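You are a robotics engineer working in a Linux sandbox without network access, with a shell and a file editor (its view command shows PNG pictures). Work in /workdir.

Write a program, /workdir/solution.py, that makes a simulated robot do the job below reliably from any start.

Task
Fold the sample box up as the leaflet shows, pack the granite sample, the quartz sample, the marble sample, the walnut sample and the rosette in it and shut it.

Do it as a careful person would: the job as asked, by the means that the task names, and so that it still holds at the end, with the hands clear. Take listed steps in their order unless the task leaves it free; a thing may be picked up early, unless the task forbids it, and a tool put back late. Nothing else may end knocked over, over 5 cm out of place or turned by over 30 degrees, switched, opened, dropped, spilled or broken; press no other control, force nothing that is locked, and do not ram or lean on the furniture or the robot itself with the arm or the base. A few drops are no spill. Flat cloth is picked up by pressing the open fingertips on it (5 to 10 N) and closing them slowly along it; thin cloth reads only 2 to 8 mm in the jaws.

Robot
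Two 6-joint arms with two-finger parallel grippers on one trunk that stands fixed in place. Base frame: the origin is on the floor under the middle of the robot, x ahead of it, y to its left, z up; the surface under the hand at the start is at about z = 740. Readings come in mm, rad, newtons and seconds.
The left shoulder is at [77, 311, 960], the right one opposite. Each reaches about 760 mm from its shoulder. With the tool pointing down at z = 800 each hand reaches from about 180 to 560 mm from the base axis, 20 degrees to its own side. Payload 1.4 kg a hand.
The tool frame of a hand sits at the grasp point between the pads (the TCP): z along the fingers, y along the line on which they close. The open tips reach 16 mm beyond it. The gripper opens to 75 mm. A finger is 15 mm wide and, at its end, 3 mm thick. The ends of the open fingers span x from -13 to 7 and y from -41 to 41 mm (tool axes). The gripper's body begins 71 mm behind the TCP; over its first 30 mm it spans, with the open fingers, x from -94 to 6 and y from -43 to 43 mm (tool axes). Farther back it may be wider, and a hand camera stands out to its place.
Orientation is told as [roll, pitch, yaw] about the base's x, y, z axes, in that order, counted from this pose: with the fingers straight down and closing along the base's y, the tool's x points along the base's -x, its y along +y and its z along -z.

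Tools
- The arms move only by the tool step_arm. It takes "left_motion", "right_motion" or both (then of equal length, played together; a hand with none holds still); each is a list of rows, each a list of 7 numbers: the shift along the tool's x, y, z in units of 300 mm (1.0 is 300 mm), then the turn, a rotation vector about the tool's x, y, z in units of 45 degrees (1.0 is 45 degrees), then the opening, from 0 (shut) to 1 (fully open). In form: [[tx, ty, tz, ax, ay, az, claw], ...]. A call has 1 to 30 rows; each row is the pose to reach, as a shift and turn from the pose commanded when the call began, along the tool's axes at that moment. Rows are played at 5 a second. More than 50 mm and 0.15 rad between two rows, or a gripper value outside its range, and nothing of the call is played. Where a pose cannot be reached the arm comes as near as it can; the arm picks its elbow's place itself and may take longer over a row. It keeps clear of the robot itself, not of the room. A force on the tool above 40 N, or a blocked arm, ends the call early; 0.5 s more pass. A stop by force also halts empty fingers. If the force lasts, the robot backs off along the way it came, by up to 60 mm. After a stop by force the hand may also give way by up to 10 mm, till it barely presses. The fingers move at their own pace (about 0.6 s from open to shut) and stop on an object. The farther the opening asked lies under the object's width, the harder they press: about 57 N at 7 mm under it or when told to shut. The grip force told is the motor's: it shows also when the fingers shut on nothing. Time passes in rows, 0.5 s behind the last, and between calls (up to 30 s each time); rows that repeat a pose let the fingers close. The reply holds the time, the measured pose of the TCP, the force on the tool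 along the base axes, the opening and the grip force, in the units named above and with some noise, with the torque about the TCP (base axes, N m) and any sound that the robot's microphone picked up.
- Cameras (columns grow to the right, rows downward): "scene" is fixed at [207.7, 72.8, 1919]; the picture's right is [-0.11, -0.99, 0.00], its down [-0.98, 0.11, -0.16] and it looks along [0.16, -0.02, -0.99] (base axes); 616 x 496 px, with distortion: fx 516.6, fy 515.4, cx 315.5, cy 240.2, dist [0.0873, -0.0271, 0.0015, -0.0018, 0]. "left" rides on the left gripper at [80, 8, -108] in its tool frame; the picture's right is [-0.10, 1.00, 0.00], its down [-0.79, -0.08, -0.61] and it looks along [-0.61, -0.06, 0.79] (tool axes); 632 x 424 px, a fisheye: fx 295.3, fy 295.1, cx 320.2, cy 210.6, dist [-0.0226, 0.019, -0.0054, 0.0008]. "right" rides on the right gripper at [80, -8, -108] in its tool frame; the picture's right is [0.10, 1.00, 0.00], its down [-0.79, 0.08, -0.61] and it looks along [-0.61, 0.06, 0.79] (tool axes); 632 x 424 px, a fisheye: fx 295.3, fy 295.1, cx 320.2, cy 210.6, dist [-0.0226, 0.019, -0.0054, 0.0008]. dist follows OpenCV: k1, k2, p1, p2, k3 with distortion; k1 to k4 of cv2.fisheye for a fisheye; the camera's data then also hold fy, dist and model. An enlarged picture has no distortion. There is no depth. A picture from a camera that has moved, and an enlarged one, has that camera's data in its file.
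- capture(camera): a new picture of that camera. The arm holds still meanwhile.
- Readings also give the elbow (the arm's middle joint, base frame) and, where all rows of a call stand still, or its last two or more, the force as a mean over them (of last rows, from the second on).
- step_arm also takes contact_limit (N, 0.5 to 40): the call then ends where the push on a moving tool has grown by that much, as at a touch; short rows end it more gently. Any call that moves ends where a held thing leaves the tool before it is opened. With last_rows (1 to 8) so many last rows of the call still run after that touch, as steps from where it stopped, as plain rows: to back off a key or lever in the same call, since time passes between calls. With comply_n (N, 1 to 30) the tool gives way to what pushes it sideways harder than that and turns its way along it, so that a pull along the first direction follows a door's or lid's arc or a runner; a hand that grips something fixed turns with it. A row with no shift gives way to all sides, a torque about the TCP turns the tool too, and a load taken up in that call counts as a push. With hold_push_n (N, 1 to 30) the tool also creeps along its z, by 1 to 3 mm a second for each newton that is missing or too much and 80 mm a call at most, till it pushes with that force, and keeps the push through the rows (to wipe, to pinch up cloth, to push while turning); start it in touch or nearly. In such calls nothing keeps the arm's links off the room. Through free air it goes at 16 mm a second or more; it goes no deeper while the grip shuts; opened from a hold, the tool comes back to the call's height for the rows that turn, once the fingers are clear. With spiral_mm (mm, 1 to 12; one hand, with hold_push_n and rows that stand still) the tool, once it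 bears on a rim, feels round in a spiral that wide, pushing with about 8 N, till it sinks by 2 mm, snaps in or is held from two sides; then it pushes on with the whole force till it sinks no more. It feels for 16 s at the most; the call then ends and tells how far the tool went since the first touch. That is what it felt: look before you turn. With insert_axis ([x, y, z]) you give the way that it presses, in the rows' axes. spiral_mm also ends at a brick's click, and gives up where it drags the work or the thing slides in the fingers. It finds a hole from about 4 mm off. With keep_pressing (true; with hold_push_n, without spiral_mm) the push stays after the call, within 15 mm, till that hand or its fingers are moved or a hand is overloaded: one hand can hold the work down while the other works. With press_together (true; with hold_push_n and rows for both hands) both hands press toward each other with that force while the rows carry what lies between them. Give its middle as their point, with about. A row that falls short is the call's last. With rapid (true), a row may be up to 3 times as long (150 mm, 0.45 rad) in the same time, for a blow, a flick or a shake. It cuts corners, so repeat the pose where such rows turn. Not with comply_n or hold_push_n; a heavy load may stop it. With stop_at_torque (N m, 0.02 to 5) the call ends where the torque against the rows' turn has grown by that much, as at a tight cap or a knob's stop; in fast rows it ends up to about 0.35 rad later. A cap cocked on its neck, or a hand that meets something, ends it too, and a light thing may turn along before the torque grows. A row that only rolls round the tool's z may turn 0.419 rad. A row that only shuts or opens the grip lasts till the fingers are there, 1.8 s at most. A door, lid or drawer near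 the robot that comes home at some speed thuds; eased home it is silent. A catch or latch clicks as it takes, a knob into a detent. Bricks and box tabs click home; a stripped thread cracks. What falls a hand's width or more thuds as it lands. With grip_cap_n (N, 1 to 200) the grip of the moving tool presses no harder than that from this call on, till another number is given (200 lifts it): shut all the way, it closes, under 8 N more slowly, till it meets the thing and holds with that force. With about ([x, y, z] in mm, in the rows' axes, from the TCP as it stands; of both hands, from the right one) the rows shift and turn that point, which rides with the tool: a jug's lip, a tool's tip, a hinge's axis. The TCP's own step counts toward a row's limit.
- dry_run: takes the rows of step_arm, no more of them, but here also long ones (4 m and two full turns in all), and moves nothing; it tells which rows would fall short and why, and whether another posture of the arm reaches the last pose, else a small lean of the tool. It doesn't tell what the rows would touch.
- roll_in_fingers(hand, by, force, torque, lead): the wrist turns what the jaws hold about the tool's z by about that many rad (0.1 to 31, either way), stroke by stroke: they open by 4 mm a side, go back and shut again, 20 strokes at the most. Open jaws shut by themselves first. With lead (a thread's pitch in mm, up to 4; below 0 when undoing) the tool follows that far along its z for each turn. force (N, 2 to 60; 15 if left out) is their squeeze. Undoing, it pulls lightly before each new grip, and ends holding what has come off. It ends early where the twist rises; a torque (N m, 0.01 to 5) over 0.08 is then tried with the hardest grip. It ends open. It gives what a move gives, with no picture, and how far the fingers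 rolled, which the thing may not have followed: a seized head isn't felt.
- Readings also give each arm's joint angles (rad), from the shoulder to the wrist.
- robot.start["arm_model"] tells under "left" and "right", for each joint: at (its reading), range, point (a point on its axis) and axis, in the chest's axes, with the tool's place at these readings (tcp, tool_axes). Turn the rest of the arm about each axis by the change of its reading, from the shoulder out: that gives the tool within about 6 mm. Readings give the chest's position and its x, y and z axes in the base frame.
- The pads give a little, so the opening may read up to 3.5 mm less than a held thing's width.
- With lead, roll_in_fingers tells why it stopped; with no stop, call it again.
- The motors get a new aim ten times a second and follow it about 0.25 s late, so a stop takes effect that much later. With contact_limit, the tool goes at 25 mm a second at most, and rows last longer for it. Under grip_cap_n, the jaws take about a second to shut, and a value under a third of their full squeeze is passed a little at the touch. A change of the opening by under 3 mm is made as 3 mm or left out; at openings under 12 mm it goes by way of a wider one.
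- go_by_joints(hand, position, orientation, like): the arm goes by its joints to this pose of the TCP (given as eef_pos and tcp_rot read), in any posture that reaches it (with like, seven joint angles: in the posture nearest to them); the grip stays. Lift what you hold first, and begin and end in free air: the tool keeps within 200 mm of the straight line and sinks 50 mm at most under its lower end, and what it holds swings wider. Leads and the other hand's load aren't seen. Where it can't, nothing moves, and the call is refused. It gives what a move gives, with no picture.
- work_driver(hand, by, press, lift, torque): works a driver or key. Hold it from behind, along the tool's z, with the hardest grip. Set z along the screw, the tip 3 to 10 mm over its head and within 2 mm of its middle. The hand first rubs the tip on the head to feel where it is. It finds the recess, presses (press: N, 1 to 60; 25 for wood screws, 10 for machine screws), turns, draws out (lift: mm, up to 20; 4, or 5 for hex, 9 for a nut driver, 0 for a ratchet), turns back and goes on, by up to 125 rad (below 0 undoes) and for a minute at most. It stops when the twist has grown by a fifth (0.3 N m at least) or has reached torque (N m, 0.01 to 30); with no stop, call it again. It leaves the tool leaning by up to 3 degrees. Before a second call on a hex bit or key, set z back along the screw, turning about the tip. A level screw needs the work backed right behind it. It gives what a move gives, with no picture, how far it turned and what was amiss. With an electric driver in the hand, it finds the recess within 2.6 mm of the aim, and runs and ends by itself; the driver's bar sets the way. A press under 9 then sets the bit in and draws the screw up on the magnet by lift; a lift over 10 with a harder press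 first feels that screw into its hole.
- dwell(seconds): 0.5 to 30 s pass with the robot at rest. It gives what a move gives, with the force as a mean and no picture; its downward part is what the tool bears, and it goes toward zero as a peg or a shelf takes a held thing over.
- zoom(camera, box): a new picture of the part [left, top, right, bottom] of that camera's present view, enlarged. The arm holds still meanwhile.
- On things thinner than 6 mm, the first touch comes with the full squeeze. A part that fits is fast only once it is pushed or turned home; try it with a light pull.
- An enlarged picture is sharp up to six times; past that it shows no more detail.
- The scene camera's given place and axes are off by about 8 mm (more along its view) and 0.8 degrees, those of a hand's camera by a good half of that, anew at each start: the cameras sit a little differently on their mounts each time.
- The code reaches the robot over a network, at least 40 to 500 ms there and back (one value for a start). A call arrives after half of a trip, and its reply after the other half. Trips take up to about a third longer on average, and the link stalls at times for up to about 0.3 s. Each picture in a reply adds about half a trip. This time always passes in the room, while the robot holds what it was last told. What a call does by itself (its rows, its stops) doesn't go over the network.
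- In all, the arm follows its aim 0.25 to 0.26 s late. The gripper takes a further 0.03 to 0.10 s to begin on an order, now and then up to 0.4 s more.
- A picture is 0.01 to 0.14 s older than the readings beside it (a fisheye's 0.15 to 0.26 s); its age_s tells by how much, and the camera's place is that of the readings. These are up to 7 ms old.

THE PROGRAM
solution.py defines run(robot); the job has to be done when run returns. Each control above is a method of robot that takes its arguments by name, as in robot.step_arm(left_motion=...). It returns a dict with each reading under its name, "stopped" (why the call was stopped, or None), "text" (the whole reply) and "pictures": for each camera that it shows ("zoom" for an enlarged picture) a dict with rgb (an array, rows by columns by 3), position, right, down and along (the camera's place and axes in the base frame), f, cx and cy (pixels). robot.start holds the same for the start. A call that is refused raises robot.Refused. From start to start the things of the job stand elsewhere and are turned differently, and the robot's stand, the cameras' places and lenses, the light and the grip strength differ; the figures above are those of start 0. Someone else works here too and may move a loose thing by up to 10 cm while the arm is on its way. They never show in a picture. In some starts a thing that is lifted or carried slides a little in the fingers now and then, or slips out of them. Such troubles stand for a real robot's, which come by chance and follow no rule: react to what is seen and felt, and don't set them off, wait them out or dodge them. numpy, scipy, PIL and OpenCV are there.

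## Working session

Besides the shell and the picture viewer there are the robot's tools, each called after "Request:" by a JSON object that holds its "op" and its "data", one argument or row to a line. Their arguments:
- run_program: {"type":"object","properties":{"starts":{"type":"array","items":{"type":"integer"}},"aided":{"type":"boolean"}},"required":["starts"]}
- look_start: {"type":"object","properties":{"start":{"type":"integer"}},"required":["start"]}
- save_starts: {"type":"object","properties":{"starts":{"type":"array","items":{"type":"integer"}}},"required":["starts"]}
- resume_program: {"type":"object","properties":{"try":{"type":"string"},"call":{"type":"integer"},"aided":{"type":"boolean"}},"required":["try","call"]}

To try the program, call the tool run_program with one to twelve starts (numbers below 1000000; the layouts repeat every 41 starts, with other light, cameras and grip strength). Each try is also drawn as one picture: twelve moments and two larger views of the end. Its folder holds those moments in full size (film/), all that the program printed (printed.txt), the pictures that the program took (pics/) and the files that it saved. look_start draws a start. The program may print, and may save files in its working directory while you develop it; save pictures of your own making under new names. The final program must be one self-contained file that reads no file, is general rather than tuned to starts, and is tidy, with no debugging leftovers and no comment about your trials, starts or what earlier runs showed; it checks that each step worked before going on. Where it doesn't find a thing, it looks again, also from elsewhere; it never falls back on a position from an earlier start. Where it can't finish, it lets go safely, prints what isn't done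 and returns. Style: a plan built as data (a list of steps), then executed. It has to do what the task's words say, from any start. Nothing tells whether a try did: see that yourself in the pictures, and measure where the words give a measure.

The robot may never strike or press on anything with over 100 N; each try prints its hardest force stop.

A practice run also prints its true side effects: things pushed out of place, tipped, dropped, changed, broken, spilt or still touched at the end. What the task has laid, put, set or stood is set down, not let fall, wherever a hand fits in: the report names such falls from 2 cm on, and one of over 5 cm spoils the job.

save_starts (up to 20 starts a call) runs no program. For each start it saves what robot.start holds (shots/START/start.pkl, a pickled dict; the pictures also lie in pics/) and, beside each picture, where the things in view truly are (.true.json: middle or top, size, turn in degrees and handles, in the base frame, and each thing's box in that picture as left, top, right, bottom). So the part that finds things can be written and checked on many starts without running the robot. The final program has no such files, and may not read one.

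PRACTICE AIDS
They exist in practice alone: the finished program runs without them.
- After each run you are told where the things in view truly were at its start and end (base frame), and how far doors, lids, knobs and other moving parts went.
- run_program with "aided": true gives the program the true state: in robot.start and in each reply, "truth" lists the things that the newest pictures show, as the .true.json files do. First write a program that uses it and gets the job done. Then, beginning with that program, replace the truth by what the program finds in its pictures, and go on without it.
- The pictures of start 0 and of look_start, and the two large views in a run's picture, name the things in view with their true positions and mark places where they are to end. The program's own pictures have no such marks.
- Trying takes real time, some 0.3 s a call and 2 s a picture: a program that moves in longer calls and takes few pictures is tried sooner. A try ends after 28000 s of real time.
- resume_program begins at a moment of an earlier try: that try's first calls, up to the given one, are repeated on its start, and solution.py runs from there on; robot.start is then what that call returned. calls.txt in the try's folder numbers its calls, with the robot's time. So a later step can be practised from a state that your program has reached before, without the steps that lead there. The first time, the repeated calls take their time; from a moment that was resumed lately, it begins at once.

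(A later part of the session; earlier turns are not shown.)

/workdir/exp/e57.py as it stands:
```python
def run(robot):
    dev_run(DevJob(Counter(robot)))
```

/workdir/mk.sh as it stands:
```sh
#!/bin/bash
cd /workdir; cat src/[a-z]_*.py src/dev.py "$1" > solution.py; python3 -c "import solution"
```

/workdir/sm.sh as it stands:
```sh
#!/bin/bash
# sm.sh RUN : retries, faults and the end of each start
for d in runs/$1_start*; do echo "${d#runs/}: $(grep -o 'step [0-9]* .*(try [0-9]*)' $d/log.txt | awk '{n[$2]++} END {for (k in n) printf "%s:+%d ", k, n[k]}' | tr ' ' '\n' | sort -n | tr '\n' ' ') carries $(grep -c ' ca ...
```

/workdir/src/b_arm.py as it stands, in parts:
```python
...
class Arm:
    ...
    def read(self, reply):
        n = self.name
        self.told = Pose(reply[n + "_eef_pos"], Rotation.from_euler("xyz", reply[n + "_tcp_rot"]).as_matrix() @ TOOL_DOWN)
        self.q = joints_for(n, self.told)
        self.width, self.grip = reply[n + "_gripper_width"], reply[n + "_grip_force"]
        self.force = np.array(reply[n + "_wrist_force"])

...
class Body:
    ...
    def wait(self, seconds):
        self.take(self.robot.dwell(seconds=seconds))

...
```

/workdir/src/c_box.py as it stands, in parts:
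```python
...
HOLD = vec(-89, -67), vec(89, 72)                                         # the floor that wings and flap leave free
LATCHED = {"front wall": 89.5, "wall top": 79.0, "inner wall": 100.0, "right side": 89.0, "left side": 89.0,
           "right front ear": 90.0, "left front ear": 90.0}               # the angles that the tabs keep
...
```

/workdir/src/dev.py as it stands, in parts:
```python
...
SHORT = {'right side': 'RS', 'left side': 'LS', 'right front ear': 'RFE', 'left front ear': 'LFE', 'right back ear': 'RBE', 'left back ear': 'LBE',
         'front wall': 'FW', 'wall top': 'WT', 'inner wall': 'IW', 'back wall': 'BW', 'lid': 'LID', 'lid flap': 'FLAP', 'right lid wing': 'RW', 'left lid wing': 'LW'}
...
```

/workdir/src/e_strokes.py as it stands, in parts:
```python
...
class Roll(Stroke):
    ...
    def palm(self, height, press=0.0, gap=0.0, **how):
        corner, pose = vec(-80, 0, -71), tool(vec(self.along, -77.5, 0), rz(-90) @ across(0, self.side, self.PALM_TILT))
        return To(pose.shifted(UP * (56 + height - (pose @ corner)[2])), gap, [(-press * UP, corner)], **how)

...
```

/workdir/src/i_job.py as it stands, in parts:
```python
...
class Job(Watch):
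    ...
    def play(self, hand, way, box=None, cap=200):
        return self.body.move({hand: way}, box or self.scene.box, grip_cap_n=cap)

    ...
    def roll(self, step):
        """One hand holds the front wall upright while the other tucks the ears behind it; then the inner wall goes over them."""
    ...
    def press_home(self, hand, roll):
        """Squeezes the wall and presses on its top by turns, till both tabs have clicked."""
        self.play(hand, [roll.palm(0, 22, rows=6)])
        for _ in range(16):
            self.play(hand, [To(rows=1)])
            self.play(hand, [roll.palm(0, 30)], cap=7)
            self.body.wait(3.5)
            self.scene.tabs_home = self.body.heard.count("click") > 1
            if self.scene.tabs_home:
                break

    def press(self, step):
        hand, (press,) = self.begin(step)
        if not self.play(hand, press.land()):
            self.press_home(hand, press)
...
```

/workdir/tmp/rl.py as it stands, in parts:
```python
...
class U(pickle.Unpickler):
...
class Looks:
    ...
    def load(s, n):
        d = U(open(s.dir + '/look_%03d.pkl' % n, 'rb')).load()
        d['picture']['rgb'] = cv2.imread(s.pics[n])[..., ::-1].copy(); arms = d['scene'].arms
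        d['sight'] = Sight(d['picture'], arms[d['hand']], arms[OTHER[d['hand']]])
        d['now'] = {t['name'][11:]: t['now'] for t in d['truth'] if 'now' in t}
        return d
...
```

```bash
cd /workdir; ls runs/114_start73 | grep -v "look_\|state_" ; cd tmp; python3 - <<'E'
from rl import *
for r in (65,66,68,69,70,71,73,75,76,77,78):
    L=Looks('114_start%d'%r)
    d=U(open(L.dir+'/look_%03d.pkl'%L.calls[-1],'rb')).load()
    now={}
    for n in L.calls[-40:]:
        d=U(open(L.dir+'/look_%03d.pkl'%n,'rb')).load(); now.update({SHORT[t['name'][11:]]:t['now'] for t in d['truth'] if 'now' in t and t['name'][11:] in SHORT})
    print(r,' '.join('%s=%.0f'%kv for kv in now.items()))
print([t for t in d['truth'] if 'wall top' in t['name'] or t['name']=='sample box'])
E
```

```text
calls.txt
film
film.png
log.txt
moves.txt
pics
printed.txt
solution.py
65 RFE=90 FW=89 LFE=90 IW=93 RS=90 WT=87 LS=90 RBE=89 LBE=89 RW=89 BW=88 LID=94 FLAP=86 LW=91
66 RW=98 LFE=90 WT=78 FW=90 IW=100 LS=90 RS=90 RBE=89 FLAP=87 LBE=89 LW=94 LID=93 BW=88 RFE=90
68 FW=90 WT=79 LFE=90 RFE=90 IW=100 LBE=89 LW=93 LS=90 RS=90 BW=88 LID=93 RBE=89 RW=92 FLAP=87
69 RW=93 RBE=90 LID=94 FLAP=85 LW=94 BW=88 LBE=90 RS=90 RFE=90 LFE=90 FW=90 IW=98 WT=81 LS=90
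70 LW=92 LBE=90 LS=90 LID=94 BW=88 FLAP=86 LFE=90 RFE=90 WT=78 IW=101 FW=90 RS=90 RBE=90 RW=93
71 FW=90 WT=79 LFE=90 IW=100 RFE=90 RW=90 RBE=90 LS=90 RS=90 FLAP=88 LID=92 BW=90 LW=88 LBE=90
73 RFE=90 RS=89 RW=97 RBE=90 LFE=90 LID=92 FLAP=88 LW=89 LBE=90 IW=99 LS=90 BW=90 FW=90 WT=80
75 LBE=90 BW=90 LS=90 IW=100 WT=79 FW=90 RFE=90 LFE=90 RBE=90 RS=90 RW=95 LID=92 FLAP=88 LW=88
76 LS=90 LBE=89 LFE=90 LW=92 BW=88 FW=90 IW=100 WT=79 LID=93 RS=90 RBE=89 RFE=90 RW=93 FLAP=87
77 LBE=89 LS=90 IW=98 BW=88 WT=81 FW=90 RFE=90 RBE=89 LFE=90 RS=90 RW=93 LID=94 FLAP=86 LW=95
78 RFE=90 LFE=90 FW=90 IW=101 WT=78 RS=90 LS=90 RBE=89 LBE=89 RW=90 BW=88 LW=94 LID=92 FLAP=87
[{'name': 'sample box', 'centre': [410.0, -19.0, 741.0], 'size': [193.0, 163.0, 3.0], 'yaw': -131.0, 'tilt': 0, 'foot_top_z': [740.0, 743.0]}, {'name': 'sample box wall top', 'centre': [350.0, 32.0, 793.0], 'moves': 'turns', 'axis': [0.65, 0.76, 0.0], 'pivot': [348.0, 34.0, 793.0], 'now': 78.3, 'shut_open': [90.0, 0.0]}]
```

```bash
cd /workdir; python3 - <<'E'
p='src/i_job.py'; s=open(p).read()
s=s.replace('''        """Squeezes the wall and presses on its top by turns, till both tabs have clicked."""''','''        """Squeezes the wall and presses on its top by turns, till both tabs have clicked, and then presses the top level."""''')
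s=s.replace('''            if self.scene.tabs_home:
                break

''','''            if self.scene.tabs_home:
                self.play(hand, [roll.palm(0, 30, 22, rows=3)])
                self.body.wait(8)
                break

''')
open(p,'w').write(s)
p='src/c_box.py'; s=open(p).read()
s=s.replace('"wall top": 79.0, "inner wall": 100.0','"wall top": 85.0, "inner wall": 94.0')
open(p,'w').write(s)
E
./mk.sh exp/e57.py; rm -rf old/src_116; cp -r src old/src_116
```

```text
(no output)
```

Request:
{"op": "run_program", "data": {
  "starts": [122,133,137,149,152,154,123,124,125,126,141,142],
  "aided": true
}}

```text
start 122: the program ran to its end; ended at 1543 s after 670 calls; force stops 0; side effects: none; picture: runs/116_start122/film.png
truly, at the start (base frame, mm): sample box middle [369.0, -94.0, 741.0], turned -171.0 degrees; granite sample middle [456.0, 154.0, 750.0], turned 82.0 degrees; sample box inside top [370.0, -95.0, 743.0], turned -171.0 degrees; quartz sample middle [267.0, 123.0, 750.0], turned -167.0 degrees; marble sample middle [453.0, 281.0, 750.0], turned 55.0 degrees; walnut sample middle [373.0, 166.0, 749.0], turned -63.0 degrees; rosette middle [285.0, 276.0, 750.0], turned -75.0 degrees; sample box right front ear middle [231.0, -8.0, 741.0], turned to -0.0 degrees (shut 90.0, open 0.0); sample box right side middle [249.0, -114.0, 741.0], turned to 0.0 degrees (shut 90.0, open 0.0); sample box front wall middle [352.0, 12.0, 741.0], turned to -0.0 degrees (shut 90.0, open 0.0); sample box wall top middle [347.0, 41.0, 741.0], turned to -0.0 degrees (shut 90.0, open 0.0); sample box inner wall middle [342.0, 69.0, 741.0], turned to -0.0 degrees (shut 90.0, open 0.0); sample box right back ear middle [266.0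, -219.0, 741.0], turned to 0.0 degrees (shut 90.0, open 0.0); sample box back wall middle [387.0, -200.0, 741.0], turned to -0.0 degrees (shut 90.0, open 0.0); sample box left front ear middle [472.0, 32.0, 741.0], turned to -0.0 degrees (shut 90.0, open 0.0); sample box left side middle [490.0, -74.0, 741.0], turned to 0.0 degrees (shut 90.0, open 0.0)
truly, at the end (base frame, mm): sample box middle [359.0, -52.0, 741.0], turned -150.0 degrees; sample box inside top [360.0, -54.0, 743.0], turned -150.0 degrees; sample box right back ear middle [339.0, -154.0, 767.0], turned to 89.4 degrees (shut 90.0, open 0.0); sample box right lid wing middle [282.0, -102.0, 771.0], turned to 91.5 degrees (shut 90.0, open 0.0); sample box right side middle [275.0, -101.0, 767.0], turned to 89.6 degrees (shut 90.0, open 0.0); sample box back wall middle [400.0, -124.0, 767.0], turned to 87.6 degrees (shut 90.0, open 0.0)
truly, parts that move: sample box right front ear turns from 90 (shut) to 0 (open) degrees: -0 at the start, -0 to 116 on the way, 89.6 at the end; sample box right side turns from 90 (shut) to 0 (open) degrees: 0 at the start, 0 to 121.8 on the way, 89.6 at the end; sample box front wall turns from 90 (shut) to 0 (open) degrees: -0 at the start, -0.2 to 99.1 on the way, 89.4 at the end; sample box wall top turns from 90 (shut) to 0 (open) degrees: -0 at the start, -0.9 to 89.8 on the way, 88.8 at the end; sample box inner wall turns from 90 (shut) to 0 (open) degrees: -0 at the start, -0 to 124.5 on the way, 90.4 at the end; sample box right back ear turns from 90 (shut) to 0 (open) degrees: 0 at the start, -0.1 to 125.8 on the way, 89.4 at the end; sample box back wall turns from 90 (shut) to 0 (open) degrees: -0 at the start, -0.4 to 90.8 on the way, 87.6 at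 the end; sample box left front ear turns from 90 (shut) to 0 (open) degrees: -0 at the start, -0 to 115.9 on the way, 89.6 at the end
The box is folded, packed and shut.

start 133: the program ran to its end; ended at 2009 s after 821 calls; force stops 0; side effects: none; picture: runs/116_start133/film.png
truly, at the start (base frame, mm): sample box middle [458.0, -196.0, 741.0], turned -171.0 degrees; granite sample middle [448.0, 100.0, 750.0], turned 168.0 degrees; sample box inside top [458.0, -198.0, 743.0], turned -171.0 degrees; quartz sample middle [544.0, 121.0, 750.0], turned 15.0 degrees; marble sample middle [716.0, 65.0, 750.0], turned 147.0 degrees; walnut sample middle [404.0, 193.0, 749.0], turned 140.0 degrees; rosette middle [623.0, 212.0, 750.0], turned 109.0 degrees; sample box right front ear middle [321.0, -108.0, 741.0], turned to -0.0 degrees (shut 90.0, open 0.0); sample box right side middle [337.0, -215.0, 741.0], turned to 0.0 degrees (shut 90.0, open 0.0); sample box front wall middle [442.0, -90.0, 741.0], turned to -0.0 degrees (shut 90.0, open 0.0); sample box wall top middle [437.0, -62.0, 741.0], turned to -0.0 degrees (shut 90.0, open 0.0); sample box inner wall middle [433.0, -34.0, 741.0], turned to -0.0 degrees (shut 90.0, open 0.0); sample box right back ear middle [353.0, -320.0, 741.0], turned to 0.0 degrees (shut 90.0, open 0.0); sample box back wall middle [474.0, -302.0, 741.0], turned to -0.0 degrees (shut 90.0, open 0.0); sample box left front ear middle [562.0, -71.0, 741.0], turned to -0.0 degrees (shut 90.0, open 0.0); sample box left side middle [579.0, -178.0, 741.0], turned to 0.0 degrees (shut 90.0, open 0.0)
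truly, at the end (base frame, mm): sample box middle [414.0, -28.0, 741.0], turned -130.0 degrees; sample box inside top [415.0, -29.0, 743.0], turned -130.0 degrees; sample box right side middle [351.0, -102.0, 767.0], turned to 89.7 degrees (shut 90.0, open 0.0); sample box right lid wing middle [358.0, -102.0, 770.0], turned to 89.7 degrees (shut 90.0, open 0.0)
truly, parts that move: sample box right front ear turns from 90 (shut) to 0 (open) degrees: -0 at the start, -0 to 110.1 on the way, 89.6 at the end; sample box right side turns from 90 (shut) to 0 (open) degrees: 0 at the start, 0 to 123.2 on the way, 89.7 at the end; sample box front wall turns from 90 (shut) to 0 (open) degrees: -0 at the start, -0.1 to 94.7 on the way, 89.4 at the end; sample box wall top turns from 90 (shut) to 0 (open) degrees: -0 at the start, -0.4 to 90.3 on the way, 89.2 at the end; sample box inner wall turns from 90 (shut) to 0 (open) degrees: -0 at the start, -0 to 122.6 on the way, 90 at the end; sample box right back ear turns from 90 (shut) to 0 (open) degrees: 0 at the start, 0 to 127.5 on the way, 89.5 at the end; sample box back wall turns from 90 (shut) to 0 (open) degrees: -0 at the start, -0.6 to 91.5 on the way, 87.7 at the end; sample box left front ear turns from 90 (shut) to 0 (open) degrees: -0 at the start, -0 to 109.7 on the way, 89.6 at the end
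The box is folded, packed and shut.

start 137: the program ran to its end; ended at 1679 s after 681 calls; force stops 0; side effects: none; picture: runs/116_start137/film.png
truly, at the start (base frame, mm): sample box middle [462.0, -242.0, 741.0], turned -165.0 degrees; granite sample middle [484.0, 175.0, 750.0], turned -1.0 degrees; sample box inside top [463.0, -243.0, 743.0], turned -165.0 degrees; quartz sample middle [669.0, 110.0, 750.0], turned 99.0 degrees; marble sample middle [427.0, 59.0, 750.0], turned -57.0 degrees; walnut sample middle [355.0, 182.0, 749.0], turned -67.0 degrees; rosette middle [574.0, 154.0, 750.0], turned 173.0 degrees; sample box right front ear middle [316.0, -170.0, 741.0], turned to -0.0 degrees (shut 90.0, open 0.0); sample box right side middle [344.0, -274.0, 741.0], turned to 0.0 degrees (shut 90.0, open 0.0); sample box front wall middle [434.0, -138.0, 741.0], turned to -0.0 degrees (shut 90.0, open 0.0); sample box wall top middle [426.0, -110.0, 741.0], turned to -0.0 degrees (shut 90.0, open 0.0); sample box inner wall middle [419.0, -83.0, 741.0], turned to -0.0 degrees (shut 90.0, open 0.0); sample box right back ear middle [373.0, -377.0, 741.0], turned to 0.0 degrees (shut 90.0, open 0.0); sample box back wall middle [490.0, -345.0, 741.0], turned to -0.0 degrees (shut 90.0, open 0.0); sample box left front ear middle [551.0, -106.0, 741.0], turned to -0.0 degrees (shut 90.0, open 0.0); sample box left side middle [580.0, -209.0, 741.0], turned to 0.0 degrees (shut 90.0, open 0.0)
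truly, at the end (base frame, mm): sample box inside top [390.0, -48.0, 743.0], turned -127.0 degrees; sample box right side middle [330.0, -124.0, 767.0], turned to 89.5 degrees (shut 90.0, open 0.0); sample box right lid wing middle [336.0, -122.0, 769.0], turned to 91.0 degrees (shut 90.0, open 0.0); sample box right back ear middle [410.0, -149.0, 767.0], turned to 89.6 degrees (shut 90.0, open 0.0)
truly, parts that move: sample box right front ear turns from 90 (shut) to 0 (open) degrees: -0 at the start, -0 to 110 on the way, 89.6 at the end; sample box right side turns from 90 (shut) to 0 (open) degrees: 0 at the start, 0 to 123 on the way, 89.5 at the end; sample box front wall turns from 90 (shut) to 0 (open) degrees: -0 at the start, -0.1 to 98.2 on the way, 89.5 at the end; sample box wall top turns from 90 (shut) to 0 (open) degrees: -0 at the start, -0.3 to 85.3 on the way, 85.2 at the end; sample box inner wall turns from 90 (shut) to 0 (open) degrees: -0 at the start, -0 to 120 on the way, 94 at the end; sample box right back ear turns from 90 (shut) to 0 (open) degrees: 0 at the start, -0.1 to 127.4 on the way, 89.6 at the end; sample box back wall turns from 90 (shut) to 0 (open) degrees: -0 at the start, -0.8 to 90.5 on the way, 89.4 at the end; sample box left front ear turns from 90 (shut) to 0 (open) degrees: -0 at the start, -0 to 113.7 on the way, 89.6 at the end
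The box is folded, packed and shut.

start 149: the program ran to its end; ended at 2049 s after 832 calls; force stops 2, the hardest at 61 N; side effects: none; picture: runs/116_start149/film.png
truly, at the start (base frame, mm): sample box middle [293.0, 23.0, 741.0], turned 171.0 degrees; granite sample middle [268.0, 344.0, 750.0], turned 118.0 degrees; sample box inside top [293.0, 21.0, 743.0], turned 171.0 degrees; quartz sample middle [435.0, 282.0, 750.0], turned 124.0 degrees; marble sample middle [286.0, 257.0, 750.0], turned -134.0 degrees; walnut sample middle [375.0, 373.0, 749.0], turned -84.0 degrees; rosette middle [577.0, 145.0, 750.0], turned 22.0 degrees; sample box lid flap middle [245.0, -280.0, 741.0], turned to 0.0 degrees (shut 90.0, open 0.0); sample box left lid wing middle [370.0, -205.0, 741.0], turned to 0.0 degrees (shut 90.0, open 0.0); sample box lid middle [260.0, -184.0, 741.0], turned to -0.0 degrees (shut 90.0, open 0.0); sample box right lid wing middle [150.0, -169.0, 741.0], turned to 0.0 degrees (shut 90.0, open 0.0); sample box left back ear middle [397.0, -102.0, 741.0], turned to 0.0 degrees (shut 90.0, open 0.0); sample box back wall middle [276.0, -83.0, 741.0], turned to -0.0 degrees (shut 90.0, open 0.0); sample box inner wall middle [319.0, 185.0, 741.0], turned to -0.0 degrees (shut 90.0, open 0.0); sample box wall top middle [315.0, 157.0, 741.0], turned to -0.0 degrees (shut 90.0, open 0.0); sample box right back ear middle [156.0, -63.0, 741.0], turned to 0.0 degrees (shut 90.0, open 0.0)
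truly, at the end (base frame, mm): sample box middle [376.0, -15.0, 741.0], turned -150.0 degrees; granite sample middle [444.0, -16.0, 753.0], turned 31.0 degrees; sample box inside top [377.0, -17.0, 743.0], turned -150.0 degrees; quartz sample middle [341.0, -76.0, 753.0], turned 30.0 degrees; marble sample middle [393.0, -44.0, 753.0], turned 120.0 degrees; walnut sample middle [395.0, 30.0, 752.0], turned 31.0 degrees; rosette middle [330.0, -18.0, 753.0], turned 30.0 degrees; sample box right back ear middle [357.0, -117.0, 767.0], turned to 89.5 degrees (shut 90.0, open 0.0)
truly, parts that move: sample box lid flap turns from 90 (shut) to 0 (open) degrees: 0 at the start, 0 to 123.1 on the way, 85.3 at the end; sample box left lid wing turns from 90 (shut) to 0 (open) degrees: 0 at the start, 0 to 156.2 on the way, 90.5 at the end; sample box lid turns from 90 (shut) to 0 (open) degrees: -0 at the start, -4.5 to 94.5 on the way, 94.5 at the end; sample box right lid wing turns from 90 (shut) to 0 (open) degrees: 0 at the start, 0 to 158.4 on the way, 91.9 at the end; sample box left back ear turns from 90 (shut) to 0 (open) degrees: 0 at the start, 0 to 126.7 on the way, 89.5 at the end; sample box back wall turns from 90 (shut) to 0 (open) degrees: -0 at the start, -0.6 to 91.1 on the way, 87.7 at the end; sample box inner wall turns from 90 (shut) to 0 (open) degrees: -0 at the start, -0 to 133.8 on the way, 90.9 at the end; sample box wall top turns from 90 (shut) to 0 (open) degrees: -0 at the start, -0.9 to 89.6 on the way, 88.3 at the end
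The box is folded, packed and shut.

start 152: the program ran to its end; ended at 1227 s after 486 calls; force stops 0; side effects: none; picture: runs/116_start152/film.png
truly, at the start (base frame, mm): sample box middle [287.0, -222.0, 741.0], turned 155.0 degrees; granite sample middle [250.0, 13.0, 750.0], turned 128.0 degrees; sample box inside top [287.0, -224.0, 743.0], turned 155.0 degrees; quartz sample middle [523.0, 91.0, 750.0], turned 128.0 degrees; marble sample middle [426.0, 39.0, 750.0], turned -83.0 degrees; walnut sample middle [503.0, 197.0, 749.0], turned -60.0 degrees; rosette middle [286.0, 99.0, 750.0], turned 110.0 degrees; sample box front wall middle [332.0, -125.0, 741.0], turned to -0.0 degrees (shut 90.0, open 0.0); sample box wall top middle [345.0, -99.0, 741.0], turned to -0.0 degrees (shut 90.0, open 0.0); sample box inner wall middle [356.0, -73.0, 741.0], turned to -0.0 degrees (shut 90.0, open 0.0); sample box right front ear middle [222.0, -73.0, 741.0], turned to -0.0 degrees (shut 90.0, open 0.0); sample box right side middle [176.0, -171.0, 741.0], turned to 0.0 degrees (shut 90.0, open 0.0); sample box left front ear middle [443.0, -176.0, 741.0], turned to -0.0 degrees (shut 90.0, open 0.0); sample box left side middle [398.0, -273.0, 741.0], turned to 0.0 degrees (shut 90.0, open 0.0); sample box back wall middle [242.0, -319.0, 741.0], turned to -0.0 degrees (shut 90.0, open 0.0); sample box right back ear middle [132.0, -268.0, 741.0], turned to 0.0 degrees (shut 90.0, open 0.0)
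truly, at the end (base frame, mm): sample box middle [321.0, -165.0, 742.0], turned -143.0 degrees; granite sample middle [250.0, 13.0, 750.0], turned 128.0 degrees; sample box inside top [322.0, -167.0, 743.0], turned -143.0 degrees; quartz sample middle [523.0, 91.0, 750.0], turned 128.0 degrees; marble sample middle [426.0, 39.0, 750.0], turned -83.0 degrees; walnut sample middle [503.0, 197.0, 749.0], turned -60.0 degrees; rosette middle [286.0, 99.0, 750.0], turned 110.0 degrees; sample box right lid wing middle [358.0, -402.0, 749.0], turned to 21.7 degrees (shut 90.0, open 0.0); sample box right back ear middle [299.0, -314.0, 765.0], turned to 0.0 degrees (shut 90.0, open 0.0); sample box right side middle [236.0, -228.0, 766.0], turned to 69.3 degrees (shut 90.0, open 0.0); sample box lid middle [445.0, -334.0, 741.0], turned to 0.0 degrees (shut 90.0, open 0.0); sample box back wall middle [384.0, -252.0, 742.0], turned to -0.0 degrees (shut 90.0, open 0.0); sample box lid flap middle [503.0, -412.0, 742.0], turned to 0.2 degrees (shut 90.0, open 0.0); sample box right front ear middle [172.0, -142.0, 765.0], turned to 0.3 degrees (shut 90.0, open 0.0); sample box left lid wing middle [521.0, -281.0, 761.0], turned to 89.7 degrees (shut 90.0, open 0.0); sample box left back ear middle [468.0, -189.0, 766.0], turned to -0.0 degrees (shut 90.0, open 0.0)
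truly, parts that move: sample box front wall turns from 90 (shut) to 0 (open) degrees: -0 at the start, -0.9 to 0.9 on the way, 0.2 at the end; sample box wall top turns from 90 (shut) to 0 (open) degrees: -0 at the start, -2.8 to 11.5 on the way, 2.5 at the end; sample box inner wall turns from 90 (shut) to 0 (open) degrees: -0 at the start, -0 to 109.7 on the way, 62.8 at the end; sample box right front ear turns from 90 (shut) to 0 (open) degrees: -0 at the start, -0 to 0.4 on the way, 0.3 at the end; sample box right side turns from 90 (shut) to 0 (open) degrees: 0 at the start, 0 to 121.2 on the way, 69.3 at the end; sample box left front ear turns from 90 (shut) to 0 (open) degrees: -0 at the start, -0 to -0 on the way, -0 at the end; sample box left side turns from 90 (shut) to 0 (open) degrees: 0 at the start, 0 to 124.7 on the way, 72.1 at the end; sample box back wall turns from 90 (shut) to 0 (open) degrees: -0 at the start, -0.6 to 0.1 on the way, -0 at the end
Not done: crease the right lid wing; crease the right lid wing well; crease the lid flap; fold the left front ear in; fold the right front ear in; fold the left back ear in; fold the right back ear in; lift the back wall; fold the back wall up; fold the front wall up; roll the inner wall in; press the tabs home; pack the granite sample; pack the quartz sample; pack the marble sample; pack the walnut sample; pack the rosette; shut the lid.

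start 154: the program ran to its end; ended at 2353 s after 917 calls; force stops 1, the hardest at 51 N; side effects: none; picture: runs/116_start154/film.png
truly, at the start (base frame, mm): sample box middle [432.0, -218.0, 741.0], turned 176.0 degrees; granite sample middle [319.0, 12.0, 750.0], turned -13.0 degrees; sample box inside top [432.0, -220.0, 743.0], turned 176.0 degrees; quartz sample middle [605.0, 35.0, 750.0], turned 122.0 degrees; marble sample middle [492.0, 132.0, 750.0], turned -140.0 degrees; walnut sample middle [489.0, 36.0, 749.0], turned -11.0 degrees; rosette middle [328.0, 203.0, 750.0], turned 64.0 degrees; sample box right side middle [310.0, -209.0, 741.0], turned to 0.0 degrees (shut 90.0, open 0.0); sample box front wall middle [440.0, -111.0, 741.0], turned to -0.0 degrees (shut 90.0, open 0.0); sample box right front ear middle [318.0, -102.0, 741.0], turned to -0.0 degrees (shut 90.0, open 0.0); sample box wall top middle [442.0, -82.0, 741.0], turned to -0.0 degrees (shut 90.0, open 0.0); sample box back wall middle [424.0, -325.0, 741.0], turned to -0.0 degrees (shut 90.0, open 0.0); sample box right back ear middle [302.0, -316.0, 741.0], turned to 0.0 degrees (shut 90.0, open 0.0); sample box inner wall middle [444.0, -54.0, 741.0], turned to -0.0 degrees (shut 90.0, open 0.0); sample box left side middle [554.0, -227.0, 741.0], turned to 0.0 degrees (shut 90.0, open 0.0); sample box left front ear middle [561.0, -120.0, 741.0], turned to -0.0 degrees (shut 90.0, open 0.0)
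truly, at the end (base frame, mm): sample box middle [392.0, -37.0, 741.0], turned -131.0 degrees; sample box inside top [393.0, -39.0, 743.0], turned -131.0 degrees; sample box right back ear middle [406.0, -140.0, 767.0], turned to 89.6 degrees (shut 90.0, open 0.0); sample box right side middle [328.0, -110.0, 767.0], turned to 89.6 degrees (shut 90.0, open 0.0); sample box right lid wing middle [334.0, -108.0, 770.0], turned to 92.1 degrees (shut 90.0, open 0.0)
truly, parts that move: sample box right side turns from 90 (shut) to 0 (open) degrees: 0 at the start, 0 to 122.1 on the way, 89.6 at the end; sample box front wall turns from 90 (shut) to 0 (open) degrees: -0 at the start, -0.4 to 95.1 on the way, 89.4 at the end; sample box right front ear turns from 90 (shut) to 0 (open) degrees: -0 at the start, -0 to 113 on the way, 89.6 at the end; sample box wall top turns from 90 (shut) to 0 (open) degrees: -0 at the start, -3.3 to 89.4 on the way, 88.5 at the end; sample box back wall turns from 90 (shut) to 0 (open) degrees: -0 at the start, -0.6 to 93.4 on the way, 90 at the end; sample box right back ear turns from 90 (shut) to 0 (open) degrees: 0 at the start, 0 to 127.2 on the way, 89.6 at the end; sample box inner wall turns from 90 (shut) to 0 (open) degrees: -0 at the start, -0 to 124.9 on the way, 90.7 at the end; sample box left side turns from 90 (shut) to 0 (open) degrees: 0 at the start, 0 to 122.2 on the way, 89.5 at the end
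The box is folded, packed and shut.

start 123: the program ran to its end; ended at 1751 s after 686 calls; force stops 0; side effects: none; picture: runs/116_start123/film.png
truly, at the start (base frame, mm): sample box middle [399.0, -193.0, 741.0], turned -167.0 degrees; granite sample middle [539.0, 104.0, 750.0], turned -14.0 degrees; sample box inside top [400.0, -194.0, 743.0], turned -167.0 degrees; quartz sample middle [652.0, 25.0, 750.0], turned 80.0 degrees; marble sample middle [311.0, 48.0, 750.0], turned 41.0 degrees; walnut sample middle [427.0, 92.0, 749.0], turned 48.0 degrees; rosette middle [589.0, 204.0, 750.0], turned -133.0 degrees; sample box right front ear middle [256.0, -117.0, 741.0], turned to -0.0 degrees (shut 90.0, open 0.0); sample box right side middle [281.0, -221.0, 741.0], turned to 0.0 degrees (shut 90.0, open 0.0); sample box front wall middle [374.0, -89.0, 741.0], turned to -0.0 degrees (shut 90.0, open 0.0); sample box wall top middle [368.0, -60.0, 741.0], turned to -0.0 degrees (shut 90.0, open 0.0); sample box inner wall middle [361.0, -33.0, 741.0], turned to -0.0 degrees (shut 90.0, open 0.0); sample box right back ear middle [306.0, -325.0, 741.0], turned to 0.0 degrees (shut 90.0, open 0.0); sample box back wall middle [424.0, -297.0, 741.0], turned to -0.0 degrees (shut 90.0, open 0.0); sample box left front ear middle [493.0, -60.0, 741.0], turned to -0.0 degrees (shut 90.0, open 0.0); sample box left side middle [518.0, -164.0, 741.0], turned to 0.0 degrees (shut 90.0, open 0.0)
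truly, at the end (base frame, mm): sample box middle [386.0, -24.0, 741.0], turned -130.0 degrees; sample box inside top [388.0, -25.0, 743.0], turned -130.0 degrees; sample box right back ear middle [402.0, -127.0, 767.0], turned to 89.6 degrees (shut 90.0, open 0.0); sample box right side middle [324.0, -98.0, 767.0], turned to 89.8 degrees (shut 90.0, open 0.0); sample box right lid wing middle [330.0, -96.0, 769.0], turned to 93.0 degrees (shut 90.0, open 0.0)
truly, parts that move: sample box right front ear turns from 90 (shut) to 0 (open) degrees: -0 at the start, -0 to 110 on the way, 89.6 at the end; sample box right side turns from 90 (shut) to 0 (open) degrees: 0 at the start, 0 to 122.4 on the way, 89.8 at the end; sample box front wall turns from 90 (shut) to 0 (open) degrees: -0 at the start, -0.2 to 91.8 on the way, 89.4 at the end; sample box wall top turns from 90 (shut) to 0 (open) degrees: -0 at the start, -0.5 to 90.8 on the way, 89.1 at the end; sample box inner wall turns from 90 (shut) to 0 (open) degrees: -0 at the start, -0 to 124.2 on the way, 90.1 at the end; sample box right back ear turns from 90 (shut) to 0 (open) degrees: 0 at the start, 0 to 126.8 on the way, 89.6 at the end; sample box back wall turns from 90 (shut) to 0 (open) degrees: -0 at the start, -1.3 to 90.6 on the way, 89.8 at the end; sample box left front ear turns from 90 (shut) to 0 (open) degrees: -0 at the start, -0 to 110 on the way, 89.6 at the end
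The box is folded, packed and shut.

start 124: the program ran to its end; ended at 1819 s after 724 calls; force stops 0; side effects: none; picture: runs/116_start124/film.png
truly, at the start (base frame, mm): sample box middle [479.0, -241.0, 741.0], turned 166.0 degrees; granite sample middle [481.0, 31.0, 750.0], turned -164.0 degrees; sample box inside top [479.0, -242.0, 743.0], turned 166.0 degrees; quartz sample middle [320.0, 148.0, 750.0], turned 55.0 degrees; marble sample middle [589.0, 171.0, 750.0], turned 19.0 degrees; walnut sample middle [569.0, 89.0, 749.0], turned 3.0 degrees; rosette middle [418.0, 136.0, 750.0], turned 13.0 degrees; sample box right side middle [361.0, -210.0, 741.0], turned to 0.0 degrees (shut 90.0, open 0.0); sample box right front ear middle [388.0, -106.0, 741.0], turned to -0.0 degrees (shut 90.0, open 0.0); sample box right back ear middle [334.0, -313.0, 741.0], turned to 0.0 degrees (shut 90.0, open 0.0); sample box front wall middle [506.0, -137.0, 741.0], turned to -0.0 degrees (shut 90.0, open 0.0); sample box wall top middle [513.0, -109.0, 741.0], turned to -0.0 degrees (shut 90.0, open 0.0); sample box inner wall middle [520.0, -81.0, 741.0], turned to -0.0 degrees (shut 90.0, open 0.0); sample box back wall middle [452.0, -344.0, 741.0], turned to -0.0 degrees (shut 90.0, open 0.0); sample box right lid wing middle [318.0, -418.0, 741.0], turned to 0.0 degrees (shut 90.0, open 0.0); sample box left side middle [597.0, -271.0, 741.0], turned to 0.0 degrees (shut 90.0, open 0.0)
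truly, at the end (base frame, mm): sample box middle [397.0, -90.0, 741.0], turned -134.0 degrees; sample box inside top [398.0, -91.0, 743.0], turned -134.0 degrees; sample box right back ear middle [406.0, -193.0, 767.0], turned to 89.5 degrees (shut 90.0, open 0.0); sample box right side middle [330.0, -159.0, 767.0], turned to 89.6 degrees (shut 90.0, open 0.0); sample box right lid wing middle [336.0, -158.0, 769.0], turned to 90.9 degrees (shut 90.0, open 0.0); sample box back wall middle [456.0, -147.0, 767.0], turned to 88.8 degrees (shut 90.0, open 0.0); sample box lid middle [401.0, -94.0, 789.0], turned to 93.7 degrees (shut 90.0, open 0.0)
truly, parts that move: sample box right side turns from 90 (shut) to 0 (open) degrees: 0 at the start, 0 to 122.2 on the way, 89.6 at the end; sample box right front ear turns from 90 (shut) to 0 (open) degrees: -0 at the start, -0 to 109.5 on the way, 89.6 at the end; sample box right back ear turns from 90 (shut) to 0 (open) degrees: 0 at the start, 0 to 126.6 on the way, 89.5 at the end; sample box front wall turns from 90 (shut) to 0 (open) degrees: -0 at the start, -0.1 to 92.8 on the way, 89.4 at the end; sample box wall top turns from 90 (shut) to 0 (open) degrees: -0 at the start, -0.4 to 90.6 on the way, 89.6 at the end; sample box inner wall turns from 90 (shut) to 0 (open) degrees: -0 at the start, -0 to 123.1 on the way, 89.6 at the end; sample box back wall turns from 90 (shut) to 0 (open) degrees: -0 at the start, -0.2 to 90.7 on the way, 88.8 at the end; sample box right lid wing turns from 90 (shut) to 0 (open) degrees: 0 at the start, 0 to 156.5 on the way, 90.9 at the end
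The box is folded, packed and shut.

start 125: the program ran to its end; ended at 1597 s after 673 calls; force stops 0; side effects: none; picture: runs/116_start125/film.png
truly, at the start (base frame, mm): sample box middle [510.0, -197.0, 741.0], turned 176.0 degrees; granite sample middle [393.0, 96.0, 750.0], turned -98.0 degrees; sample box inside top [509.0, -199.0, 743.0], turned 176.0 degrees; quartz sample middle [525.0, 65.0, 750.0], turned 88.0 degrees; marble sample middle [514.0, 279.0, 750.0], turned -26.0 degrees; walnut sample middle [402.0, 227.0, 749.0], turned 169.0 degrees; rosette middle [464.0, 150.0, 750.0], turned 1.0 degrees; sample box right front ear middle [395.0, -82.0, 741.0], turned to -0.0 degrees (shut 90.0, open 0.0); sample box right side middle [388.0, -189.0, 741.0], turned to 0.0 degrees (shut 90.0, open 0.0); sample box front wall middle [517.0, -90.0, 741.0], turned to -0.0 degrees (shut 90.0, open 0.0); sample box wall top middle [518.0, -61.0, 741.0], turned to -0.0 degrees (shut 90.0, open 0.0); sample box inner wall middle [520.0, -33.0, 741.0], turned to -0.0 degrees (shut 90.0, open 0.0); sample box right back ear middle [381.0, -296.0, 741.0], turned to 0.0 degrees (shut 90.0, open 0.0); sample box back wall middle [503.0, -304.0, 741.0], turned to -0.0 degrees (shut 90.0, open 0.0); sample box left front ear middle [638.0, -98.0, 741.0], turned to -0.0 degrees (shut 90.0, open 0.0); sample box right lid wing middle [384.0, -402.0, 741.0], turned to 0.0 degrees (shut 90.0, open 0.0)
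truly, at the end (base frame, mm): sample box middle [417.0, -45.0, 741.0], turned -132.0 degrees; sample box inside top [418.0, -46.0, 743.0], turned -132.0 degrees; sample box right side middle [352.0, -117.0, 767.0], turned to 89.6 degrees (shut 90.0, open 0.0); sample box right lid wing middle [358.0, -116.0, 770.0], turned to 90.0 degrees (shut 90.0, open 0.0)
truly, parts that move: sample box right front ear turns from 90 (shut) to 0 (open) degrees: -0 at the start, -0 to 113.2 on the way, 89.6 at the end; sample box right side turns from 90 (shut) to 0 (open) degrees: 0 at the start, 0 to 123 on the way, 89.6 at the end; sample box front wall turns from 90 (shut) to 0 (open) degrees: -0 at the start, -0.2 to 98.2 on the way, 89.4 at the end; sample box wall top turns from 90 (shut) to 0 (open) degrees: -0 at the start, -0.9 to 91.8 on the way, 90.1 at the end; sample box inner wall turns from 90 (shut) to 0 (open) degrees: -0 at the start, -0 to 123.8 on the way, 89.1 at the end; sample box right back ear turns from 90 (shut) to 0 (open) degrees: 0 at the start, 0 to 127.6 on the way, 89.4 at the end; sample box back wall turns from 90 (shut) to 0 (open) degrees: -0 at the start, -0.7 to 93.6 on the way, 87.6 at the end; sample box left front ear turns from 90 (shut) to 0 (open) degrees: -0 at the start, -0 to 110.8 on the way, 89.6 at the end
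The box is folded, packed and shut.

start 126: the program ran to its end; ended at 2916 s after 1105 calls; force stops 0; side effects: none; picture: runs/116_start126/film.png
truly, at the start (base frame, mm): sample box middle [317.0, -68.0, 741.0], turned 171.0 degrees; granite sample middle [216.0, 153.0, 750.0], turned -175.0 degrees; sample box inside top [317.0, -70.0, 743.0], turned 171.0 degrees; quartz sample middle [343.0, 202.0, 750.0], turned -17.0 degrees; marble sample middle [447.0, 250.0, 750.0], turned 132.0 degrees; walnut sample middle [296.0, 288.0, 749.0], turned -76.0 degrees; rosette middle [565.0, 312.0, 750.0], turned -79.0 degrees; sample box front wall middle [334.0, 38.0, 741.0], turned to -0.0 degrees (shut 90.0, open 0.0); sample box right front ear middle [214.0, 58.0, 741.0], turned to -0.0 degrees (shut 90.0, open 0.0); sample box wall top middle [339.0, 67.0, 741.0], turned to -0.0 degrees (shut 90.0, open 0.0); sample box right side middle [196.0, -48.0, 741.0], turned to 0.0 degrees (shut 90.0, open 0.0); sample box inner wall middle [343.0, 95.0, 741.0], turned to -0.0 degrees (shut 90.0, open 0.0); sample box left front ear middle [455.0, 19.0, 741.0], turned to -0.0 degrees (shut 90.0, open 0.0); sample box back wall middle [300.0, -174.0, 741.0], turned to -0.0 degrees (shut 90.0, open 0.0); sample box right back ear middle [180.0, -154.0, 741.0], turned to 0.0 degrees (shut 90.0, open 0.0); sample box left side middle [438.0, -87.0, 741.0], turned to 0.0 degrees (shut 90.0, open 0.0)
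truly, at the end (base frame, mm): sample box inside top [337.0, -32.0, 743.0], turned -143.0 degrees; sample box right back ear middle [328.0, -134.0, 767.0], turned to 89.6 degrees (shut 90.0, open 0.0); sample box right side middle [258.0, -88.0, 767.0], turned to 89.4 degrees (shut 90.0, open 0.0); sample box right lid wing middle [266.0, -86.0, 770.0], turned to 97.6 degrees (shut 90.0, open 0.0)
truly, parts that move: sample box front wall turns from 90 (shut) to 0 (open) degrees: -0 at the start, -0.1 to 93.6 on the way, 89.4 at the end; sample box right front ear turns from 90 (shut) to 0 (open) degrees: -0 at the start, -0 to 108.4 on the way, 89.6 at the end; sample box wall top turns from 90 (shut) to 0 (open) degrees: -0 at the start, -0.6 to 88.1 on the way, 87.4 at the end; sample box right side turns from 90 (shut) to 0 (open) degrees: 0 at the start, 0 to 123 on the way, 89.4 at the end; sample box inner wall turns from 90 (shut) to 0 (open) degrees: -0 at the start, -0 to 123.2 on the way, 91.8 at the end; sample box left front ear turns from 90 (shut) to 0 (open) degrees: -0 at the start, -0 to 115.7 on the way, 89.6 at the end; sample box back wall turns from 90 (shut) to 0 (open) degrees: -0 at the start, -0.3 to 93.9 on the way, 89.9 at the end; sample box right back ear turns from 90 (shut) to 0 (open) degrees: 0 at the start, 0 to 126.8 on the way, 89.6 at the end
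The box is folded, packed and shut.

start 141: the program ran to its end; ended at 1755 s after 710 calls; force stops 0; side effects: none; picture: runs/116_start141/film.png
truly, at the start (base frame, mm): sample box middle [499.0, -53.0, 742.0], turned 179.0 degrees; granite sample middle [313.0, 83.0, 750.0], turned -51.0 degrees; sample box inside top [499.0, -55.0, 743.0], turned 179.0 degrees; quartz sample middle [679.0, 190.0, 750.0], turned 63.0 degrees; marble sample middle [462.0, 176.0, 750.0], turned 135.0 degrees; walnut sample middle [347.0, 201.0, 749.0], turned 5.0 degrees; rosette middle [499.0, 283.0, 750.0], turned -90.0 degrees; sample box right side middle [376.0, -50.0, 742.0], turned to -0.0 degrees (shut 90.0, open 0.0); sample box right front ear middle [379.0, 58.0, 742.0], turned to -0.0 degrees (shut 90.0, open 0.0); sample box right back ear middle [374.0, -156.0, 742.0], turned to 0.0 degrees (shut 90.0, open 0.0); sample box inner wall middle [503.0, 112.0, 741.0], turned to 0.0 degrees (shut 90.0, open 0.0); sample box wall top middle [502.0, 83.0, 742.0], turned to 0.0 degrees (shut 90.0, open 0.0); sample box front wall middle [501.0, 54.0, 742.0], turned to -0.0 degrees (shut 90.0, open 0.0); sample box right lid wing middle [382.0, -262.0, 741.0], turned to 0.0 degrees (shut 90.0, open 0.0); sample box back wall middle [496.0, -160.0, 742.0], turned to -0.0 degrees (shut 90.0, open 0.0); sample box lid middle [493.0, -262.0, 741.0], turned to 0.0 degrees (shut 90.0, open 0.0)
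truly, at the end (base frame, mm): sample box right side middle [319.0, -127.0, 767.0], turned to 89.6 degrees (shut 90.0, open 0.0); sample box right lid wing middle [326.0, -127.0, 771.0], turned to 90.6 degrees (shut 90.0, open 0.0)
truly, parts that move: sample box right side turns from 90 (shut) to 0 (open) degrees: -0 at the start, -0 to 122.5 on the way, 89.6 at the end; sample box right front ear turns from 90 (shut) to 0 (open) degrees: -0 at the start, -0 to 110.7 on the way, 89.6 at the end; sample box right back ear turns from 90 (shut) to 0 (open) degrees: 0 at the start, 0 to 126.1 on the way, 89.4 at the end; sample box inner wall turns from 90 (shut) to 0 (open) degrees: 0 at the start, 0 to 124.7 on the way, 90.7 at the end; sample box wall top turns from 90 (shut) to 0 (open) degrees: 0 at the start, -0.8 to 89.2 on the way, 88.4 at the end; sample box front wall turns from 90 (shut) to 0 (open) degrees: -0 at the start, -0.2 to 96.8 on the way, 89.4 at the end; sample box right lid wing turns from 90 (shut) to 0 (open) degrees: 0 at the start, 0 to 156.5 on the way, 90.6 at the end; sample box back wall turns from 90 (shut) to 0 (open) degrees: -0 at the start, -0.5 to 94.4 on the way, 87.6 at the end
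The box is folded, packed and shut.

start 142: the program ran to its end; ended at 1601 s after 681 calls; force stops 0; side effects: none; picture: runs/116_start142/film.png
truly, at the start (base frame, mm): sample box middle [347.0, -330.0, 741.0], turned 153.0 degrees; granite sample middle [423.0, 189.0, 750.0], turned -116.0 degrees; sample box inside top [346.0, -332.0, 743.0], turned 153.0 degrees; quartz sample middle [366.0, -33.0, 750.0], turned -141.0 degrees; marble sample middle [363.0, 86.0, 750.0], turned 58.0 degrees; walnut sample middle [243.0, 105.0, 749.0], turned 69.0 degrees; rosette middle [211.0, -1.0, 750.0], turned -175.0 degrees; sample box right front ear middle [287.0, -179.0, 741.0], turned to -0.0 degrees (shut 90.0, open 0.0); sample box front wall middle [396.0, -235.0, 741.0], turned to -0.0 degrees (shut 90.0, open 0.0); sample box wall top middle [409.0, -209.0, 741.0], turned to -0.0 degrees (shut 90.0, open 0.0); sample box right side middle [238.0, -274.0, 741.0], turned to 0.0 degrees (shut 90.0, open 0.0); sample box inner wall middle [422.0, -184.0, 741.0], turned to -0.0 degrees (shut 90.0, open 0.0); sample box right back ear middle [189.0, -369.0, 741.0], turned to 0.0 degrees (shut 90.0, open 0.0); sample box left front ear middle [504.0, -290.0, 741.0], turned to -0.0 degrees (shut 90.0, open 0.0); sample box back wall middle [298.0, -425.0, 741.0], turned to -0.0 degrees (shut 90.0, open 0.0); sample box left side middle [455.0, -386.0, 741.0], turned to 0.0 degrees (shut 90.0, open 0.0)
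truly, at the end (base frame, mm): sample box inside top [382.0, -132.0, 743.0], turned -145.0 degrees; sample box right back ear middle [371.0, -234.0, 767.0], turned to 89.5 degrees (shut 90.0, open 0.0); sample box right lid wing middle [308.0, -186.0, 770.0], turned to 90.0 degrees (shut 90.0, open 0.0); sample box right side middle [302.0, -186.0, 767.0], turned to 89.5 degrees (shut 90.0, open 0.0); sample box back wall middle [428.0, -197.0, 767.0], turned to 89.1 degrees (shut 90.0, open 0.0); sample box lid middle [384.0, -135.0, 789.0], turned to 93.2 degrees (shut 90.0, open 0.0)
truly, parts that move: sample box right front ear turns from 90 (shut) to 0 (open) degrees: -0 at the start, -0 to 109.5 on the way, 89.6 at the end; sample box front wall turns from 90 (shut) to 0 (open) degrees: -0 at the start, -0.2 to 91.6 on the way, 89.4 at the end; sample box wall top turns from 90 (shut) to 0 (open) degrees: -0 at the start, -0.4 to 88 on the way, 88 at the end; sample box right side turns from 90 (shut) to 0 (open) degrees: 0 at the start, 0 to 121.6 on the way, 89.5 at the end; sample box inner wall turns from 90 (shut) to 0 (open) degrees: -0 at the start, -0 to 122.9 on the way, 91.2 at the end; sample box right back ear turns from 90 (shut) to 0 (open) degrees: 0 at the start, 0 to 126.4 on the way, 89.5 at the end; sample box left front ear turns from 90 (shut) to 0 (open) degrees: -0 at the start, -0 to 109.5 on the way, 89.6 at the end; sample box back wall turns from 90 (shut) to 0 (open) degrees: -0 at the start, -0.2 to 91.1 on the way, 89.1 at the end
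The box is folded, packed and shut.
```

```bash
cd /workdir; ./sm.sh 116 | cut -c1-230; grep -n "step 11" -A200 runs/116_start152/log.txt | grep -v "^[0-9]*-    " | cut -c1-190 | head -70
```

```text
116_start122: 0:+1 2:+1 6:+2 8:+1 11:+1 14:+1 15:+1 25:+3  carries 9 stops 3 lost 0 |  1,-1/-0.6 BW=85 LID=95(94) FLAP=76(86!) LW=99(93!)
116_start123: 0:+1 2:+1 3:+2 8:+1 11:+1 14:+1 21:+1 25:+1  carries 12 stops 2 lost 0 |  1,-0/-0.8 BW=86(90) LID=95(93) FLAP=56(88!) LBE=82(90!)
116_start124: 0:+1 2:+1 8:+1 11:+1 14:+1 21:+1 23:+1 25:+3  carries 10 stops 1 lost 0 |  2,-1/0.5 BW=87(89) LID=93(94) FLAP=89(86)
116_start125: 0:+1 2:+1 6:+1 8:+1 11:+1 12:+1 14:+1 21:+1  carries 13 stops 0 lost 0 |  -3,1/-0.5 WT=85(90!) BW=87(88) LID=94(94) FLAP=83(86)
116_start126: 0:+1 2:+1 6:+2 8:+1 11:+1 13:+1 14:+1 15:+1 21:+1 23:+3 24:+1 26:+3 28:+6  carries 12 stops 4 lost 0 |  0,-0/-0.2 BW=89 LID=92(92) FLAP=92(88) RBE=79(90!)
116_start133: 0:+1 2:+1 6:+1 8:+1 11:+1 14:+1 26:+9 28:+1 29:+1  carries 12 stops 1 lost 0 |  1,-0/0.0 BW=87 LID=95(95) FLAP=84(85)
116_start137: 0:+1 2:+1 6:+1 8:+1 11:+1 14:+1 21:+1 25:+5  carries 11 stops 0 lost 0 |  -1,-1/-0.5 BW=88 LID=94(93) FLAP=89(87) RBE=83(90!)
116_start141: 0:+2 2:+3 6:+1 8:+1 11:+1 13:+1 14:+1 23:+1 25:+1  carries 12 stops 0 lost 0 |  -1,1/0.6 BW=87 LID=94(94) FLAP=86(86)
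116_start142: 0:+5 2:+1 8:+1 11:+1 14:+1 28:+1  carries 11 stops 4 lost 0 |  -1,-2/0.6 BW=87 LID=93(93) FLAP=89(87)
116_start149: 0:+2 2:+2 6:+2 8:+1 11:+1 14:+1 23:+1 27:+3  carries 15 stops 5 lost 0 |  -1,1/0.5 BW=89 LID=92(94) FLAP=71(85!)
116_start152: 0:+1 1:+2 2:+1 3:+6 6:+2 8:+1 9:+7 11:+1 12:+7  carries 3 stops 0 lost 0 |  0,1/-0.6 RW=22
116_start154: 0:+2 2:+5 6:+2 8:+1 11:+1 14:+1 21:+1 23:+1 25:+1  carries 15 stops 3 lost 0 |  0,-3/-0.4 BW=88 LID=93(92) FLAP=79(88!)
127:[372 t=-1 cpu=104] step 11 crease the right lid wing
128-  carry r Pinch 78 [ 346. -194.  173.] -> [ 316. -194. -157.]
129-  #374 glance r ok moved 2,2/-0.2 err 1,0/0.2
130-  #379 inspect x1 box [ 321. -194. -157.] err 1,2/-0.6
131-  #381 glance r ok moved -0,1/0.1 err 1,2/-0.6
132-  begin r Flip(side=-1,tilt=0,span=44)
133-  #392 inspect x2 box [ 321. -192. -157.] err 0,-1/0.3 RW=10(13)
134:[392 t=-1 cpu=113] step 11 crease the right lid wing (try 2)
135-  #394 glance r ok moved 2,2/0.3 err 2,1/0.6
136-  begin r Flip(side=-1,tilt=0,span=43)
137-  #402 inspect x1 box [ 322. -193. -157.] err -1,1/-0.6 RW=20(21)
138-[402 t=-1 cpu=114] step 12 crease the right lid wing
139-  #404 glance r ok moved 2,2/-0.0 err 1,2/-0.7
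140-  begin r Bend(top=124,widt=43,side=-1,tilt=0,rest=20,stri=0,lean=15,dept=14)
141-  #411 inspect x1 box [ 324. -186. -154.] err -0,1/0.3 RW=15(16)
142-[411 t=-1 cpu=116] step 12 crease the right lid wing (try 2)
143-  #413 glance r ok moved 2,1/-0.0 err 2,2/0.3
144-  begin r Flip(side=-1,tilt=0,span=43)
145-  #421 inspect x1 box [ 323. -185. -154.] err -1,0/0.2 RW=23
146-[421 t=-1 cpu=118] step 12 crease the right lid wing (try 3)
147-  #423 glance r ok moved 3,2/-0.1 err 1,3/0.1
148-  begin r Bend(top=124,widt=43,side=-1,tilt=0,rest=23,stri=0,lean=15,dept=16)
149-  #430 inspect x1 box [ 324. -178. -151.] err -1,-0/0.1 RW=18(18)
150-[430 t=-1 cpu=120] step 12 crease the right lid wing (try 4)
151-  #432 glance r ok moved 2,3/-0.2 err 2,3/-0.1
152-  begin r Flip(side=-1,tilt=0,span=42)
153-  #440 inspect x1 box [ 324. -179. -151.] err -1,-0/-0.1 RW=25
154-[440 t=-1 cpu=122] step 12 crease the right lid wing (try 5)
155-  #442 glance r ok moved 2,2/-0.2 err 1,2/-0.3
156-  begin r Bend(top=124,widt=43,side=-1,tilt=0,rest=25,stri=0,lean=15,dept=18)
157-  #453 inspect x2 box [ 322. -172. -148.] err 2,-1/0.1 RW=21
158-[453 t=-1 cpu=127] step 12 crease the right lid wing (try 6)
159-  #456 glance r ok moved -1,1/0.1 err 1,0/0.2
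160-  begin r Flip(side=-1,tilt=0,span=41)
161-  #464 inspect x1 box [ 325. -171. -148.] err -1,-1/0.2 RW=27(28)
162-[464 t=-1 cpu=129] step 12 crease the right lid wing (try 7)
163-  #466 glance r ok moved 1,2/-0.1 err 0,2/0.1
164-  begin r Bend(top=124,widt=43,side=-1,tilt=0,rest=27,stri=0,lean=15,dept=19)
165-  #473 inspect x1 box [ 325. -165. -145.] err 1,1/-0.5 RW=22
166-[473 t=-1 cpu=131] step 12 crease the right lid wing (try 8)
167-  #475 glance r ok moved -0,1/-0.2 err 1,2/-0.7
168-  begin r Bend(top=124,widt=43,side=-1,tilt=0,rest=22,stri=0,lean=15,dept=16)
169-  #482 inspect x1 box [ 327. -156. -142.] err 0,1/-0.6 RW=22
170-  let go
171-[486 t=1226 cpu=133] END
```

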